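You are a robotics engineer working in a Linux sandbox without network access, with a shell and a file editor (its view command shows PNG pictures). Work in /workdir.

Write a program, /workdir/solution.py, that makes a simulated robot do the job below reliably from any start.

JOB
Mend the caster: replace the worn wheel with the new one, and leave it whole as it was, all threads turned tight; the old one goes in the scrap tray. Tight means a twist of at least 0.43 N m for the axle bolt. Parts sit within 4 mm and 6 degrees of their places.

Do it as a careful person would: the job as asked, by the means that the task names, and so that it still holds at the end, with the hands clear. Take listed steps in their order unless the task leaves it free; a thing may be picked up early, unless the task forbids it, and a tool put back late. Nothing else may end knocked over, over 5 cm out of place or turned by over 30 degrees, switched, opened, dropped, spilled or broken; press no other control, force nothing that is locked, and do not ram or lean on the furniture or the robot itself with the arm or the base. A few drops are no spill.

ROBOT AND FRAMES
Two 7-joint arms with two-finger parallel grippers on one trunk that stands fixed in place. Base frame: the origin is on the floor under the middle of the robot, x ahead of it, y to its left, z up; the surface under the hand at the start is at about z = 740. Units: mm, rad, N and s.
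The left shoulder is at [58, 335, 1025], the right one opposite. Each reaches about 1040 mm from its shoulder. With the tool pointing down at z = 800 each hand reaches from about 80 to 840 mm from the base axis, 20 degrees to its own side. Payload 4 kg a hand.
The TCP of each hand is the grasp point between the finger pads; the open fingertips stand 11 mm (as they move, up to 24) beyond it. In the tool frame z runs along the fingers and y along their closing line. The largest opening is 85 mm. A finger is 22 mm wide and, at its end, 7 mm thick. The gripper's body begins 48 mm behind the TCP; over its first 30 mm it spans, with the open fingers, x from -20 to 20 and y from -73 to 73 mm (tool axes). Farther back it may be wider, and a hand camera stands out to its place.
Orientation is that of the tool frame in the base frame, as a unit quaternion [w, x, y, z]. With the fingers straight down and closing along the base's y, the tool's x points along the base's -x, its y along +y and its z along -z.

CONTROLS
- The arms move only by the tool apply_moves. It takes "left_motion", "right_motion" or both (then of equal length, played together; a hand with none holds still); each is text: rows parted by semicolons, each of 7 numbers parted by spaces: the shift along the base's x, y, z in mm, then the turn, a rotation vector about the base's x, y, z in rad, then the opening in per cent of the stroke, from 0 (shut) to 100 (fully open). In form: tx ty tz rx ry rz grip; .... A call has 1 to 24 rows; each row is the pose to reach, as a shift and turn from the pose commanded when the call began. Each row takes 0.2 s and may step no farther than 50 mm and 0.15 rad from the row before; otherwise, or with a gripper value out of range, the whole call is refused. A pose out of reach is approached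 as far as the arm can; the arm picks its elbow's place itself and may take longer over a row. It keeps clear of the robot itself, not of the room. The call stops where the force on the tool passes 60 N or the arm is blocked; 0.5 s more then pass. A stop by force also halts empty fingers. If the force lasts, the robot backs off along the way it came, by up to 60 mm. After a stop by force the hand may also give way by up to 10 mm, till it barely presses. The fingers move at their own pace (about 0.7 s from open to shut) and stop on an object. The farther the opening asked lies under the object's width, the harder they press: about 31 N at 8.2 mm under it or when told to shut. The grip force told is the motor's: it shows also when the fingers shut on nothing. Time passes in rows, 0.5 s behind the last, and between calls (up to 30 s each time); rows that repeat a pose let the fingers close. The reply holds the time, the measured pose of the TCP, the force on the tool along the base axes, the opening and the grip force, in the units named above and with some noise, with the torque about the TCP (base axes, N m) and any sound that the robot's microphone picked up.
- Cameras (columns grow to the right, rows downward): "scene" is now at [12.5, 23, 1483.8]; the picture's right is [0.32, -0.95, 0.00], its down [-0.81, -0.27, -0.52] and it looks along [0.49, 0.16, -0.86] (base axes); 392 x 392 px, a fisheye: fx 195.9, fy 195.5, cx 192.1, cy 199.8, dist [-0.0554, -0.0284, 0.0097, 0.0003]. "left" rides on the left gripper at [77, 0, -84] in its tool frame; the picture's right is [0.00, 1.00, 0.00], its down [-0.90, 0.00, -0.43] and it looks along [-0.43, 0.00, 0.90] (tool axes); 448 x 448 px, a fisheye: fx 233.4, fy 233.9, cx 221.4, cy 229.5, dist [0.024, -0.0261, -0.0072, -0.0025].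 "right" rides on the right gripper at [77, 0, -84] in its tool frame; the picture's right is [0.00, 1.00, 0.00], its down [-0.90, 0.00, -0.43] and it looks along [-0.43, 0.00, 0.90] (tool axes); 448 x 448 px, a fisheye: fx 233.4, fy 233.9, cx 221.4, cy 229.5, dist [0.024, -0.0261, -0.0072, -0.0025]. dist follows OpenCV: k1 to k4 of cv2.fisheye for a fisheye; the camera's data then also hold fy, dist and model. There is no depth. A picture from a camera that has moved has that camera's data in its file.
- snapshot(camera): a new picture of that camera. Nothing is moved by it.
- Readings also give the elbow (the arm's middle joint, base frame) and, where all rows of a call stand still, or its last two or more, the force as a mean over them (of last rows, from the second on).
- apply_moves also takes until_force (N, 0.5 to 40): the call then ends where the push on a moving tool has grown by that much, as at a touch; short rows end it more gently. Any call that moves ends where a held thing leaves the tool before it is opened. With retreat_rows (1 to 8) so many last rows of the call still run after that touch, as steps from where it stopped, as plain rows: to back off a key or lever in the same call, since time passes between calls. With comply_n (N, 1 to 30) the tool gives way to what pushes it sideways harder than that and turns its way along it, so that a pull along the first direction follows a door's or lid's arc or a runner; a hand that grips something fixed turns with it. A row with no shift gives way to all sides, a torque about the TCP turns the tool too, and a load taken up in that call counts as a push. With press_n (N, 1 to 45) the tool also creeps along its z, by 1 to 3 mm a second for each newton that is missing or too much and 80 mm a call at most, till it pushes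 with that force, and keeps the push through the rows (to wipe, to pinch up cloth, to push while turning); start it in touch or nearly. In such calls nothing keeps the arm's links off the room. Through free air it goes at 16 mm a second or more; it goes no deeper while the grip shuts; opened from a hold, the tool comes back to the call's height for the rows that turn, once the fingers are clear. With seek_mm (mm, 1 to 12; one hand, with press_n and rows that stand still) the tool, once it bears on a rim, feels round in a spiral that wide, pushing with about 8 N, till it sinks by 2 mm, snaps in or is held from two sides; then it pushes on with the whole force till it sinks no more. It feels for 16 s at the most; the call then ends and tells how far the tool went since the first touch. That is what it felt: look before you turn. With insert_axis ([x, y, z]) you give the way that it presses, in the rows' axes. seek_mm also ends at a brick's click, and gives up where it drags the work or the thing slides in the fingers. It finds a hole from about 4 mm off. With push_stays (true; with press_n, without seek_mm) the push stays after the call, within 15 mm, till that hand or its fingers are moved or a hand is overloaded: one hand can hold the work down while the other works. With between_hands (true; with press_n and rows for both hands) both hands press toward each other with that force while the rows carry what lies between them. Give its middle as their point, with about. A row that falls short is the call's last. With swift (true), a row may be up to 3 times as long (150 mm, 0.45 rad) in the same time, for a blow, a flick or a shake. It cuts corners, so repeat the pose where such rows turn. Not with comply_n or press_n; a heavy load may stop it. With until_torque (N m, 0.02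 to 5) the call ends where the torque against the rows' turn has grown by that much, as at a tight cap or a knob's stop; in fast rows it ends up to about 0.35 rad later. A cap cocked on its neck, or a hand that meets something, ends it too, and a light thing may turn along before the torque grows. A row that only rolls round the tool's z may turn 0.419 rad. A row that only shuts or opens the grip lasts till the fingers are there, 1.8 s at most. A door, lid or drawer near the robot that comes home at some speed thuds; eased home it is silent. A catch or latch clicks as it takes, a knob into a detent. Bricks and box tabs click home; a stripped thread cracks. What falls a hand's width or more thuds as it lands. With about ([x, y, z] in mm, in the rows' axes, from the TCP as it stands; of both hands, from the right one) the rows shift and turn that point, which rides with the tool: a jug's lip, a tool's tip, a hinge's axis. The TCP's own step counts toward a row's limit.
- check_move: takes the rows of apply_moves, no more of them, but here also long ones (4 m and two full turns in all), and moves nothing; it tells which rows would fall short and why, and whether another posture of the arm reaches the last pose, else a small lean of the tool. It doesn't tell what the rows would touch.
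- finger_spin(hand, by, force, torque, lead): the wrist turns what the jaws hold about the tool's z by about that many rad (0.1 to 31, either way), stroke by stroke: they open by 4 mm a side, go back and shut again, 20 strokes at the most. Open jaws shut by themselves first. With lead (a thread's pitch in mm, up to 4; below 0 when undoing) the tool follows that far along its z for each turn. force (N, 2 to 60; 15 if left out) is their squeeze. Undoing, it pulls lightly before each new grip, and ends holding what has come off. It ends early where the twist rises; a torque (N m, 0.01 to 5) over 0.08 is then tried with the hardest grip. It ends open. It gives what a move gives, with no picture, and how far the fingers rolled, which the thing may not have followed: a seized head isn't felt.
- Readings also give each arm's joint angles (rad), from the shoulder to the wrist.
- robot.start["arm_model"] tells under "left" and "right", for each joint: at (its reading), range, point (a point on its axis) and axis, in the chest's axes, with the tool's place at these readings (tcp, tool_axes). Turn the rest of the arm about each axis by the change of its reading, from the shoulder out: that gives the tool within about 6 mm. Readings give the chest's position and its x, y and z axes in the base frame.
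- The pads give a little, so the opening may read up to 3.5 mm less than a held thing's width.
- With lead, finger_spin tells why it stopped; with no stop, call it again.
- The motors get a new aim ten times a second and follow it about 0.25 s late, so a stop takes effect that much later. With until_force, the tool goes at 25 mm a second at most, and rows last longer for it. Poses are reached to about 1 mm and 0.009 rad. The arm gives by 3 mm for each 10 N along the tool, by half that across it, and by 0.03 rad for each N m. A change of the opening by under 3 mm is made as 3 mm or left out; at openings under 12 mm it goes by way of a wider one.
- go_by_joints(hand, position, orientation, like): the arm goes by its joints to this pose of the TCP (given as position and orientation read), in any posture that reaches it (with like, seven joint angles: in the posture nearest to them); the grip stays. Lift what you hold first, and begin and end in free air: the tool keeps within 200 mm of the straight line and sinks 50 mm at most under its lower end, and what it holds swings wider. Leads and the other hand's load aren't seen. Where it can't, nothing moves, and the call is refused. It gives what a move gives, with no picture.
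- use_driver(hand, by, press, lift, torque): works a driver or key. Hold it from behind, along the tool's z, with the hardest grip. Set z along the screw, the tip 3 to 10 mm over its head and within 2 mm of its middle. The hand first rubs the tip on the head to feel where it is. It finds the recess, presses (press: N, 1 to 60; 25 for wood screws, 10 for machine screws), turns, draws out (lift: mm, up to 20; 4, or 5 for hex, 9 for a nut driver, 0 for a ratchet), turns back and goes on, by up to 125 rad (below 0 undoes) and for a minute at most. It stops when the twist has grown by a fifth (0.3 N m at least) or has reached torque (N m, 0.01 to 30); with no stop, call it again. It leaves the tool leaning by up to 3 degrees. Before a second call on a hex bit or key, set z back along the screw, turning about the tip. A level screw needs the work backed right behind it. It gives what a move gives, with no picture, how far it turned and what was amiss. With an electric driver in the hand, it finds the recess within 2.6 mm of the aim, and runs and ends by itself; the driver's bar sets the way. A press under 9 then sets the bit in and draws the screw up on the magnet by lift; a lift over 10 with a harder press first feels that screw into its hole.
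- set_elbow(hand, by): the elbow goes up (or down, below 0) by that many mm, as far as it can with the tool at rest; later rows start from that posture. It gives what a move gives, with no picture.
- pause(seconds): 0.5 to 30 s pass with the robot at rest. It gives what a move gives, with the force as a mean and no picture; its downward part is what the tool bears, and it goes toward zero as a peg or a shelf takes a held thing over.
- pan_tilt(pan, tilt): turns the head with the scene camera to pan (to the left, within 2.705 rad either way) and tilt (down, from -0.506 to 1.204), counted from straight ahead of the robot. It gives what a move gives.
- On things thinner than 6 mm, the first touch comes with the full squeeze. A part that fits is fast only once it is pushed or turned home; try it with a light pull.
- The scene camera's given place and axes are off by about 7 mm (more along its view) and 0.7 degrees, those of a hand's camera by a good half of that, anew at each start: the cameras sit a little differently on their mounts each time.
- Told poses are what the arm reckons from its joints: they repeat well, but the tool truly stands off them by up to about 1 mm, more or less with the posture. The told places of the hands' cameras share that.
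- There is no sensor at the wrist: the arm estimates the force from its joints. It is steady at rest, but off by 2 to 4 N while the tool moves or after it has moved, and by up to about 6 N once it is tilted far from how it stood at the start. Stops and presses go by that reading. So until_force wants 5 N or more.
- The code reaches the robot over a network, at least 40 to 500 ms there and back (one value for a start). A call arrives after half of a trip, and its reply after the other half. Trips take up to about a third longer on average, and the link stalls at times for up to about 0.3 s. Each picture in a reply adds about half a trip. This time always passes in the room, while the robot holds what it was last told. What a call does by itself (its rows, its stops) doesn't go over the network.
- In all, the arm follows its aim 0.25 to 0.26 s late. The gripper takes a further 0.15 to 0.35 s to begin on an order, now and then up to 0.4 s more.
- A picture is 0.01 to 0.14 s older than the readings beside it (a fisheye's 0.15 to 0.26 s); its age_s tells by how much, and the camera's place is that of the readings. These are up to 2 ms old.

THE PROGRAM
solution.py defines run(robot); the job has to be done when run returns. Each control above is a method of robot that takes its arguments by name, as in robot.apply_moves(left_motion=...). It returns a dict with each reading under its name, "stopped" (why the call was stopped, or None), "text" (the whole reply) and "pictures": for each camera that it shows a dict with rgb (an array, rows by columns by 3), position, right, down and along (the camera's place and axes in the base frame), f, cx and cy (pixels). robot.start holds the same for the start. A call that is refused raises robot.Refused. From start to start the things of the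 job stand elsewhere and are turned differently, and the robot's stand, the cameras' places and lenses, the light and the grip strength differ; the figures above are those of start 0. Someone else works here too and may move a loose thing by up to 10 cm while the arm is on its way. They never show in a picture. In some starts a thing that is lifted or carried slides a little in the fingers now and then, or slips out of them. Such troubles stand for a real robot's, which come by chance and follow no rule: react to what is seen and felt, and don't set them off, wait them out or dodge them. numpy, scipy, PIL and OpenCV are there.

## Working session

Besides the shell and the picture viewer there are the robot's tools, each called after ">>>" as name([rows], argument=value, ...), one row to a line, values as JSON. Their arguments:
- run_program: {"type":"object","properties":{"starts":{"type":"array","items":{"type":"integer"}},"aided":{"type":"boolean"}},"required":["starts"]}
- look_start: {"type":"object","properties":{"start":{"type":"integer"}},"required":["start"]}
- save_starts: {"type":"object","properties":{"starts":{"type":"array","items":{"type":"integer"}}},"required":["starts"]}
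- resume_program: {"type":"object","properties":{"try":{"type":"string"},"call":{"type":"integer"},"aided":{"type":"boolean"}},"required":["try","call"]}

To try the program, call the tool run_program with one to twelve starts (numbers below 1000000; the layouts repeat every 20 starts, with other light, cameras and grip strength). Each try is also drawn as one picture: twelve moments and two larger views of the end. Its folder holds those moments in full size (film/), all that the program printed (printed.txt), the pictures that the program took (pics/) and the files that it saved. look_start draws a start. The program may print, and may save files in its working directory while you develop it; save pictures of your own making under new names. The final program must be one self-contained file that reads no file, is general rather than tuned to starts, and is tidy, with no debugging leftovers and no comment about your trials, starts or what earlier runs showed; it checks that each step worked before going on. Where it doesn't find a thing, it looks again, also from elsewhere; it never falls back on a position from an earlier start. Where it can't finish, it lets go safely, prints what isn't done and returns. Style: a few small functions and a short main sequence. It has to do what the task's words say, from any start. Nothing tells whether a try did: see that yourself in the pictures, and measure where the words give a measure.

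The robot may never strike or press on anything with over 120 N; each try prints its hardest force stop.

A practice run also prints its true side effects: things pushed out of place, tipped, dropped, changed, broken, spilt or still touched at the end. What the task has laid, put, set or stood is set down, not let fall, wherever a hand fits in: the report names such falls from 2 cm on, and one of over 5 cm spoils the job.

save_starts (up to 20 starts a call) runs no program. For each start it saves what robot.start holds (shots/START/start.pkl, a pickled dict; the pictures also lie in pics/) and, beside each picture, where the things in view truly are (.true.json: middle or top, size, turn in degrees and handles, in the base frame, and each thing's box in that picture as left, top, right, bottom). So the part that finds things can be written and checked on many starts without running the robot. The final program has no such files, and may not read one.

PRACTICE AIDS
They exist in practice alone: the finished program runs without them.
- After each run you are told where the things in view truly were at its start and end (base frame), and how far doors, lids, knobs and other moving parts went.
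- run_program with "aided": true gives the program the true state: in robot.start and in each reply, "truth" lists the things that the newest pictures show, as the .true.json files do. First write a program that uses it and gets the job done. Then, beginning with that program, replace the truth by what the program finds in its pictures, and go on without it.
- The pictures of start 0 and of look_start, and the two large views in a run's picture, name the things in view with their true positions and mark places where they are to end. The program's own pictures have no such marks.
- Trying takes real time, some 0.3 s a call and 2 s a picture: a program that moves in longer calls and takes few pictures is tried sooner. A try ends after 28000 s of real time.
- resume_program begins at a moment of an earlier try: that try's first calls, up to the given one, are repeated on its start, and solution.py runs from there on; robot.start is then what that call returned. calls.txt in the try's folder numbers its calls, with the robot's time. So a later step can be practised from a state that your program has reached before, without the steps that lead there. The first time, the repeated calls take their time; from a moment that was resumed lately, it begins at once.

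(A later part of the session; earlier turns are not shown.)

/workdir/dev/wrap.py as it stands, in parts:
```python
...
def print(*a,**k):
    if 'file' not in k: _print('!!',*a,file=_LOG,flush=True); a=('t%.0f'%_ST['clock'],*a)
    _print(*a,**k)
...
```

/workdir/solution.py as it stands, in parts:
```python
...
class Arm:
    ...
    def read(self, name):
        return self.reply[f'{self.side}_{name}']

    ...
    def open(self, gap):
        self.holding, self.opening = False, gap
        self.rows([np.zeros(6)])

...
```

>>> run_program(starts=[5000,5001,5002,5003,5004,5005,5006,5007,5008,5009])

```text
start 5000: the program ran to its end; ended at 856 s after 319 calls; force stops 0; side effects: none; picture: runs/106_start5000/film.png
truly, at the start (base frame, mm): caster holder middle [491.0, 82.0, 799.0], turned -90.0 degrees; new wheel middle [459.0, -175.0, 809.0], turned -93.0 degrees; thread guard middle [436.0, 83.0, 834.0], turned -90.0 degrees; bolt cover middle [436.0, 83.0, 863.0], turned -90.0 degrees; worn wheel middle [436.0, 83.0, 826.0], turned -90.0 degrees; scrap tray top [460.0, 330.0, 744.0], turned -90.0 degrees; wheel stand middle [459.0, -175.0, 770.0], turned -93.0 degrees; hex key middle [517.0, -359.0, 804.0], turned -65.0 degrees; scrap tray middle [460.0, 330.0, 760.0], turned -90.0 degrees; tool block middle [531.0, -341.0, 765.0], turned -65.0 degrees; leaflet middle [759.0, 26.0, 873.0], turned -98.0 degrees
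truly, at the end (base frame, mm): caster holder middle [491.0, 82.0, 799.0], turned -90.0 degrees; new wheel middle [436.0, 83.0, 826.0], turned -48.0 degrees; thread guard middle [437.0, 83.0, 834.0], turned -67.0 degrees; bolt cover middle [436.0, 83.0, 863.0], turned -62.0 degrees; worn wheel middle [456.0, 317.0, 758.0], turned -56.0 degrees; scrap tray top [460.0, 330.0, 744.0], turned -90.0 degrees; hex key middle [516.0, -357.0, 804.0], turned -66.0 degrees

start 5001: the program ran to its end; ended at 978 s after 385 calls; force stops 0; side effects: none; picture: runs/106_start5001/film.png
truly, at the start (base frame, mm): caster holder middle [416.0, 11.0, 799.0], turned -92.0 degrees; new wheel middle [485.0, -185.0, 809.0], turned -89.0 degrees; thread guard middle [361.0, 13.0, 834.0], turned -92.0 degrees; bolt cover middle [361.0, 13.0, 863.0], turned -92.0 degrees; worn wheel middle [361.0, 13.0, 826.0], turned -92.0 degrees; scrap tray top [460.0, 280.0, 744.0], turned -90.0 degrees; hex key middle [474.0, -333.0, 804.0], turned -114.0 degrees; wheel stand middle [485.0, -185.0, 770.0], turned -89.0 degrees; tool block middle [496.0, -332.0, 765.0], turned -114.0 degrees; leaflet middle [719.0, -10.0, 873.0], turned -73.0 degrees; scrap tray middle [460.0, 280.0, 760.0], turned -90.0 degrees
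truly, at the end (base frame, mm): caster holder middle [416.0, 11.0, 799.0], turned -92.0 degrees; new wheel middle [361.0, 12.0, 826.0], turned -58.0 degrees; thread guard middle [361.0, 12.0, 834.0], turned -74.0 degrees; bolt cover middle [361.0, 13.0, 863.0], turned -94.0 degrees; worn wheel middle [446.0, 249.0, 758.0], turned -49.0 degrees; scrap tray top [460.0, 278.0, 744.0], turned -90.0 degrees; hex key middle [474.0, -335.0, 804.0], turned -114.0 degrees; tool block middle [497.0, -333.0, 765.0], turned -114.0 degrees
loosen_bolt: it slipped out of the fingers

start 5002: the program ran to its end; ended at 837 s after 330 calls; force stops 0; side effects: none; picture: runs/106_start5002/film.png
truly, at the start (base frame, mm): caster holder middle [478.0, -44.0, 799.0], turned -78.0 degrees; new wheel middle [470.0, -224.0, 809.0], turned -114.0 degrees; thread guard middle [424.0, -55.0, 834.0], turned -78.0 degrees; bolt cover middle [424.0, -55.0, 863.0], turned -78.0 degrees; worn wheel middle [424.0, -55.0, 826.0], turned -78.0 degrees; scrap tray top [510.0, 230.0, 744.0], turned -90.0 degrees; wheel stand middle [470.0, -224.0, 770.0], turned -114.0 degrees; hex key middle [603.0, -390.0, 804.0], turned -87.0 degrees; scrap tray middle [510.0, 230.0, 760.0], turned -90.0 degrees; tool block middle [623.0, -379.0, 765.0], turned -87.0 degrees
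truly, at the end (base frame, mm): caster holder middle [478.0, -44.0, 799.0], turned -78.0 degrees; new wheel middle [424.0, -56.0, 826.0], turned -89.0 degrees; thread guard middle [424.0, -55.0, 834.0], turned -54.0 degrees; bolt cover middle [424.0, -55.0, 863.0], turned -50.0 degrees; worn wheel middle [504.0, 218.0, 758.0], turned -34.0 degrees; scrap tray top [510.0, 230.0, 744.0], turned -90.0 degrees; hex key middle [603.0, -389.0, 804.0], turned -87.0 degrees

start 5003: the program ran to its end; ended at 833 s after 348 calls; force stops 0; side effects: none; picture: runs/106_start5003/film.png
truly, at the start (base frame, mm): caster holder middle [606.0, 6.0, 799.0], turned -117.0 degrees; new wheel middle [528.0, -197.0, 809.0], turned -68.0 degrees; thread guard middle [557.0, 31.0, 834.0], turned -117.0 degrees; bolt cover middle [557.0, 31.0, 863.0], turned -117.0 degrees; worn wheel middle [557.0, 31.0, 826.0], turned -117.0 degrees; scrap tray top [560.0, 280.0, 744.0], turned -90.0 degrees; wheel stand middle [528.0, -197.0, 770.0], turned -68.0 degrees; scrap tray middle [560.0, 280.0, 760.0], turned -90.0 degrees; hex key middle [644.0, -408.0, 804.0], turned -86.0 degrees
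truly, at the end (base frame, mm): caster holder middle [606.0, 6.0, 799.0], turned -117.0 degrees; new wheel middle [559.0, 32.0, 826.0], turned -33.0 degrees; thread guard middle [558.0, 32.0, 834.0], turned -86.0 degrees; bolt cover middle [557.0, 31.0, 863.0], turned -118.0 degrees; worn wheel middle [556.0, 267.0, 758.0], turned -80.0 degrees; scrap tray top [560.0, 280.0, 744.0], turned -90.0 degrees; hex key middle [646.0, -409.0, 804.0], turned -86.0 degrees

start 5004: the program ran to its end; ended at 892 s after 371 calls; force stops 0; side effects: none; picture: runs/106_start5004/film.png
truly, at the start (base frame, mm): caster holder middle [470.0, 69.0, 799.0], turned -64.0 degrees; new wheel middle [300.0, -121.0, 809.0], turned -105.0 degrees; thread guard middle [421.0, 45.0, 834.0], turned -64.0 degrees; bolt cover middle [421.0, 45.0, 863.0], turned -64.0 degrees; worn wheel middle [421.0, 45.0, 826.0], turned -64.0 degrees; scrap tray top [410.0, 280.0, 744.0], turned -90.0 degrees; hex key middle [437.0, -368.0, 804.0], turned -110.0 degrees; wheel stand middle [300.0, -121.0, 770.0], turned -105.0 degrees; scrap tray middle [410.0, 280.0, 760.0], turned -90.0 degrees; tool block middle [460.0, -365.0, 765.0], turned -110.0 degrees; leaflet middle [730.0, 14.0, 873.0], turned -85.0 degrees
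truly, at the end (base frame, mm): caster holder middle [470.0, 69.0, 799.0], turned -63.0 degrees; new wheel middle [421.0, 45.0, 826.0], turned -77.0 degrees; thread guard middle [420.0, 45.0, 834.0], turned -18.0 degrees; bolt cover middle [421.0, 45.0, 863.0], turned -64.0 degrees; worn wheel middle [399.0, 275.0, 758.0], turned -28.0 degrees; scrap tray top [410.0, 280.0, 744.0], turned -90.0 degrees; hex key middle [437.0, -368.0, 804.0], turned -109.0 degrees; tool block middle [460.0, -366.0, 765.0], turned -110.0 degrees
fit_new_wheel: the arm finds no way to a pose

start 5005: the program ran to its end; ended at 998 s after 374 calls; force stops 0; side effects: none; picture: runs/106_start5005/film.png
truly, at the start (base frame, mm): caster holder middle [615.0, -107.0, 799.0], turned -89.0 degrees; new wheel middle [512.0, -294.0, 809.0], turned -99.0 degrees; thread guard middle [560.0, -108.0, 834.0], turned -89.0 degrees; bolt cover middle [560.0, -108.0, 863.0], turned -89.0 degrees; worn wheel middle [560.0, -108.0, 826.0], turned -89.0 degrees; scrap tray top [560.0, 180.0, 744.0], turned -90.0 degrees; scrap tray middle [560.0, 180.0, 760.0], turned -90.0 degrees; wheel stand middle [512.0, -294.0, 770.0], turned -99.0 degrees; hex key middle [637.0, -452.0, 804.0], turned -93.0 degrees
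truly, at the end (base frame, mm): caster holder middle [615.0, -107.0, 799.0], turned -89.0 degrees; new wheel middle [561.0, -107.0, 826.0], turned -73.0 degrees; thread guard middle [560.0, -107.0, 834.0], turned -64.0 degrees; bolt cover middle [560.0, -108.0, 863.0], turned -89.0 degrees; worn wheel middle [553.0, 173.0, 758.0], turned -48.0 degrees; scrap tray top [560.0, 180.0, 744.0], turned -90.0 degrees; hex key middle [638.0, -452.0, 804.0], turned -94.0 degrees

start 5006: the program ran to its end; ended at 928 s after 342 calls; force stops 0; side effects: none; picture: runs/106_start5006/film.png
truly, at the start (base frame, mm): caster holder middle [527.0, -31.0, 799.0], turned -119.0 degrees; new wheel middle [495.0, -239.0, 809.0], turned -75.0 degrees; thread guard middle [479.0, -5.0, 834.0], turned -119.0 degrees; bolt cover middle [479.0, -5.0, 863.0], turned -119.0 degrees; worn wheel middle [479.0, -5.0, 826.0], turned -119.0 degrees; scrap tray top [560.0, 230.0, 744.0], turned -90.0 degrees; scrap tray middle [560.0, 230.0, 760.0], turned -90.0 degrees; wheel stand middle [495.0, -239.0, 770.0], turned -75.0 degrees; hex key middle [550.0, -430.0, 804.0], turned -113.0 degrees
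truly, at the end (base frame, mm): caster holder middle [527.0, -32.0, 799.0], turned -118.0 degrees; new wheel middle [480.0, -6.0, 826.0], turned -29.0 degrees; thread guard middle [479.0, -5.0, 834.0], turned -83.0 degrees; bolt cover middle [478.0, -6.0, 863.0], turned -88.0 degrees; worn wheel middle [552.0, 220.0, 758.0], turned -89.0 degrees; scrap tray top [560.0, 230.0, 744.0], turned -90.0 degrees; hex key middle [551.0, -432.0, 804.0], turned -112.0 degrees

start 5007: the program ran to its end; ended at 868 s after 353 calls; force stops 0; side effects: none; picture: runs/106_start5007/film.png
truly, at the start (base frame, mm): caster holder middle [596.0, 11.0, 799.0], turned -119.0 degrees; new wheel middle [625.0, -210.0, 809.0], turned -113.0 degrees; thread guard middle [548.0, 38.0, 834.0], turned -119.0 degrees; bolt cover middle [548.0, 38.0, 863.0], turned -119.0 degrees; worn wheel middle [548.0, 38.0, 826.0], turned -119.0 degrees; scrap tray top [560.0, 280.0, 744.0], turned -90.0 degrees; wheel stand middle [625.0, -210.0, 770.0], turned -113.0 degrees; hex key middle [709.0, -407.0, 804.0], turned -52.0 degrees; scrap tray middle [560.0, 280.0, 760.0], turned -90.0 degrees; tool block middle [718.0, -387.0, 765.0], turned -52.0 degrees
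truly, at the end (base frame, mm): caster holder middle [595.0, 10.0, 799.0], turned -118.0 degrees; new wheel middle [547.0, 36.0, 826.0], turned -87.0 degrees; thread guard middle [546.0, 37.0, 834.0], turned -104.0 degrees; bolt cover middle [546.0, 36.0, 863.0], turned 12.0 degrees; worn wheel middle [553.0, 265.0, 758.0], turned -79.0 degrees; scrap tray top [560.0, 280.0, 744.0], turned -90.0 degrees
take_cover: the fingers did not get hold of the cover

start 5008: the program ran to its end; ended at 937 s after 392 calls; force stops 0; side effects: none; picture: runs/106_start5008/film.png
truly, at the start (base frame, mm): caster holder middle [511.0, 5.0, 799.0], turned -87.0 degrees; new wheel middle [625.0, -202.0, 809.0], turned -97.0 degrees; thread guard middle [456.0, 1.0, 834.0], turned -87.0 degrees; bolt cover middle [456.0, 1.0, 863.0], turned -87.0 degrees; worn wheel middle [456.0, 1.0, 826.0], turned -87.0 degrees; scrap tray top [560.0, 280.0, 744.0], turned -90.0 degrees; hex key middle [698.0, -347.0, 804.0], turned -101.0 degrees; wheel stand middle [625.0, -202.0, 770.0], turned -97.0 degrees; tool block middle [719.0, -341.0, 765.0], turned -101.0 degrees; scrap tray middle [560.0, 280.0, 760.0], turned -90.0 degrees; leaflet middle [845.0, -40.0, 873.0], turned -85.0 degrees
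truly, at the end (base frame, mm): caster holder middle [511.0, 4.0, 799.0], turned -87.0 degrees; new wheel middle [457.0, 1.0, 826.0], turned -81.0 degrees; thread guard middle [456.0, 1.0, 834.0], turned -43.0 degrees; bolt cover middle [456.0, 1.0, 863.0], turned -95.0 degrees; worn wheel middle [549.0, 262.0, 758.0], turned -52.0 degrees; scrap tray top [560.0, 280.0, 744.0], turned -90.0 degrees
return_key: it slipped out of the fingers

start 5009: the program ran to its end; ended at 902 s after 336 calls; force stops 0; side effects: none; picture: runs/106_start5009/film.png
truly, at the start (base frame, mm): caster holder middle [523.0, -7.0, 799.0], turned -97.0 degrees; new wheel middle [557.0, -176.0, 809.0], turned -90.0 degrees; thread guard middle [468.0, 0.0, 834.0], turned -97.0 degrees; bolt cover middle [468.0, 0.0, 863.0], turned -97.0 degrees; worn wheel middle [468.0, 0.0, 826.0], turned -97.0 degrees; scrap tray top [460.0, 230.0, 744.0], turned -90.0 degrees; hex key middle [480.0, -422.0, 804.0], turned -125.0 degrees; scrap tray middle [460.0, 230.0, 760.0], turned -90.0 degrees; wheel stand middle [557.0, -176.0, 770.0], turned -90.0 degrees; tool block middle [502.0, -425.0, 765.0], turned -125.0 degrees
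truly, at the end (base frame, mm): caster holder middle [522.0, -8.0, 799.0], turned -97.0 degrees; new wheel middle [468.0, -1.0, 826.0], turned -55.0 degrees; thread guard middle [468.0, -1.0, 834.0], turned -70.0 degrees; bolt cover middle [467.0, -1.0, 863.0], turned -126.0 degrees; worn wheel middle [453.0, 215.0, 758.0], turned -57.0 degrees; scrap tray top [460.0, 230.0, 744.0], turned -90.0 degrees; hex key middle [478.0, -422.0, 804.0], turned -125.0 degrees; tool block middle [502.0, -424.0, 765.0], turned -125.0 degrees
press_cover: the cover does not sit down on the fork
```

```bash
cd /workdir && python - <<'E'
from PIL import Image
rs=['5001','5007','5008','5009']
im=Image.new('RGB',(1600,800))
for i,r in enumerate(rs):
    f=Image.open(f'runs/106_start{r}/film.png')
    im.paste(f.crop((120,600,520,1000)),((i%2)*800,(i//2)*400)); im.paste(f.crop((760,600,1160,1000)),((i%2)*800+400,(i//2)*400))
im.save('/tmp/m.png')
E
cmp solution.py runs/106_start5009/solution.py && echo same; grep -n -i "open(['\"]\|truth\|debug\|start [0-9]\|trial\|import os\|pickle" solution.py; grep -n "print(" solution.py; python - <<'E'
import ast,re
t=open('/workdir/solution.py').read(); m=ast.parse(t)
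names=[n.name for n in ast.walk(m) if isinstance(n,(ast.FunctionDef,ast.ClassDef))]+[x.id for n in m.body if isinstance(n,ast.Assign) for tg in n.targets for x in ast.walk(tg) if isinstance(x,ast.Name)]
print('unused:',[n for n in names if len(re.findall(r'\b'+n+r'\b',t))<2])
E
```

```text
same
624:                print(f'{step.__name__}: {miss}')
1219:        print('Not done:', ', '.join(step.__name__.replace('_', ' ') for step in job.left_undone + steps))
unused: []
```

View /tmp/m.png

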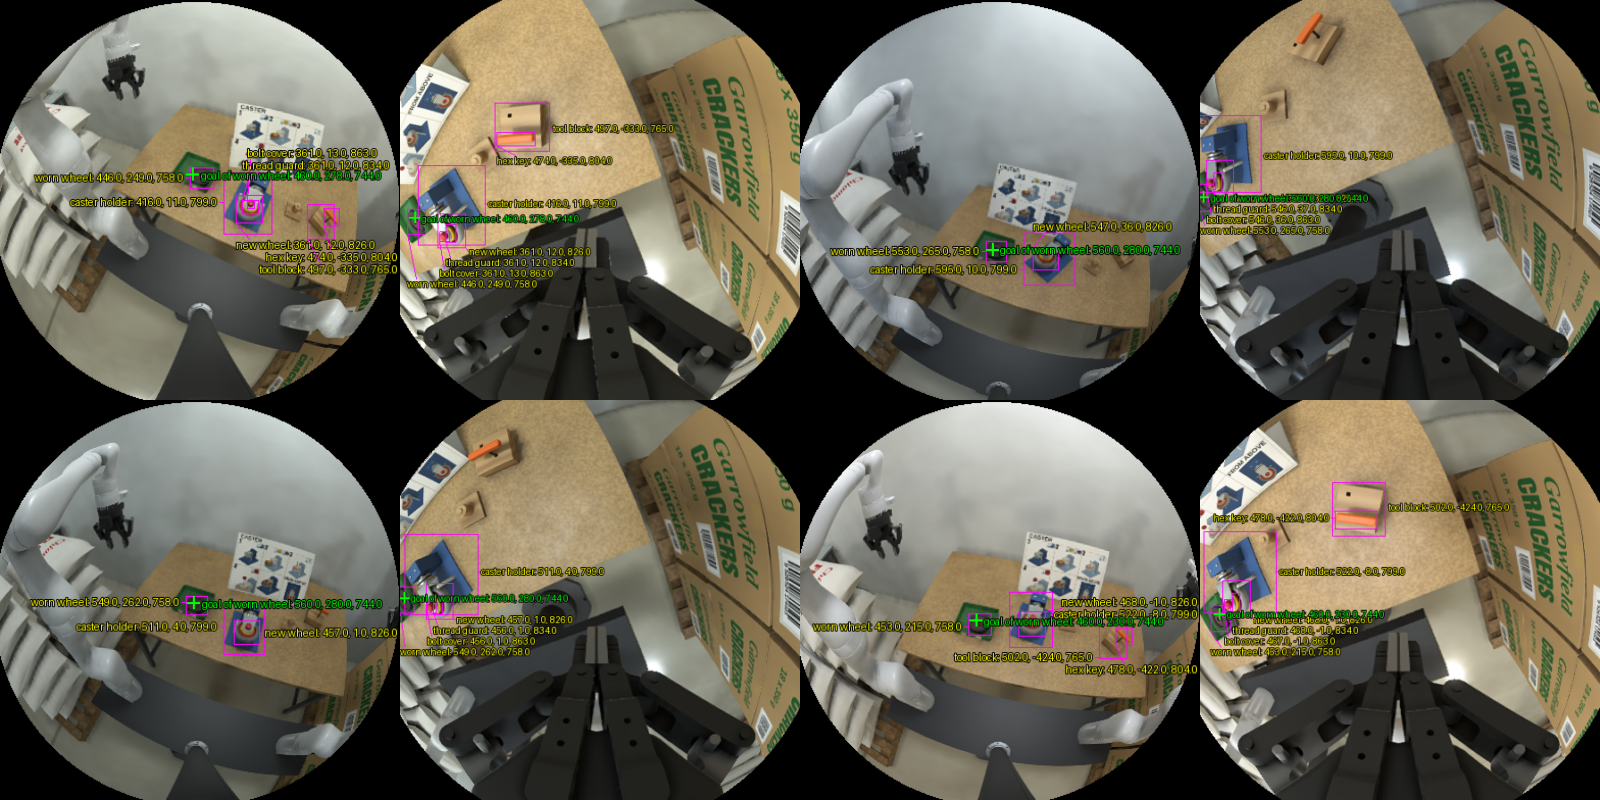

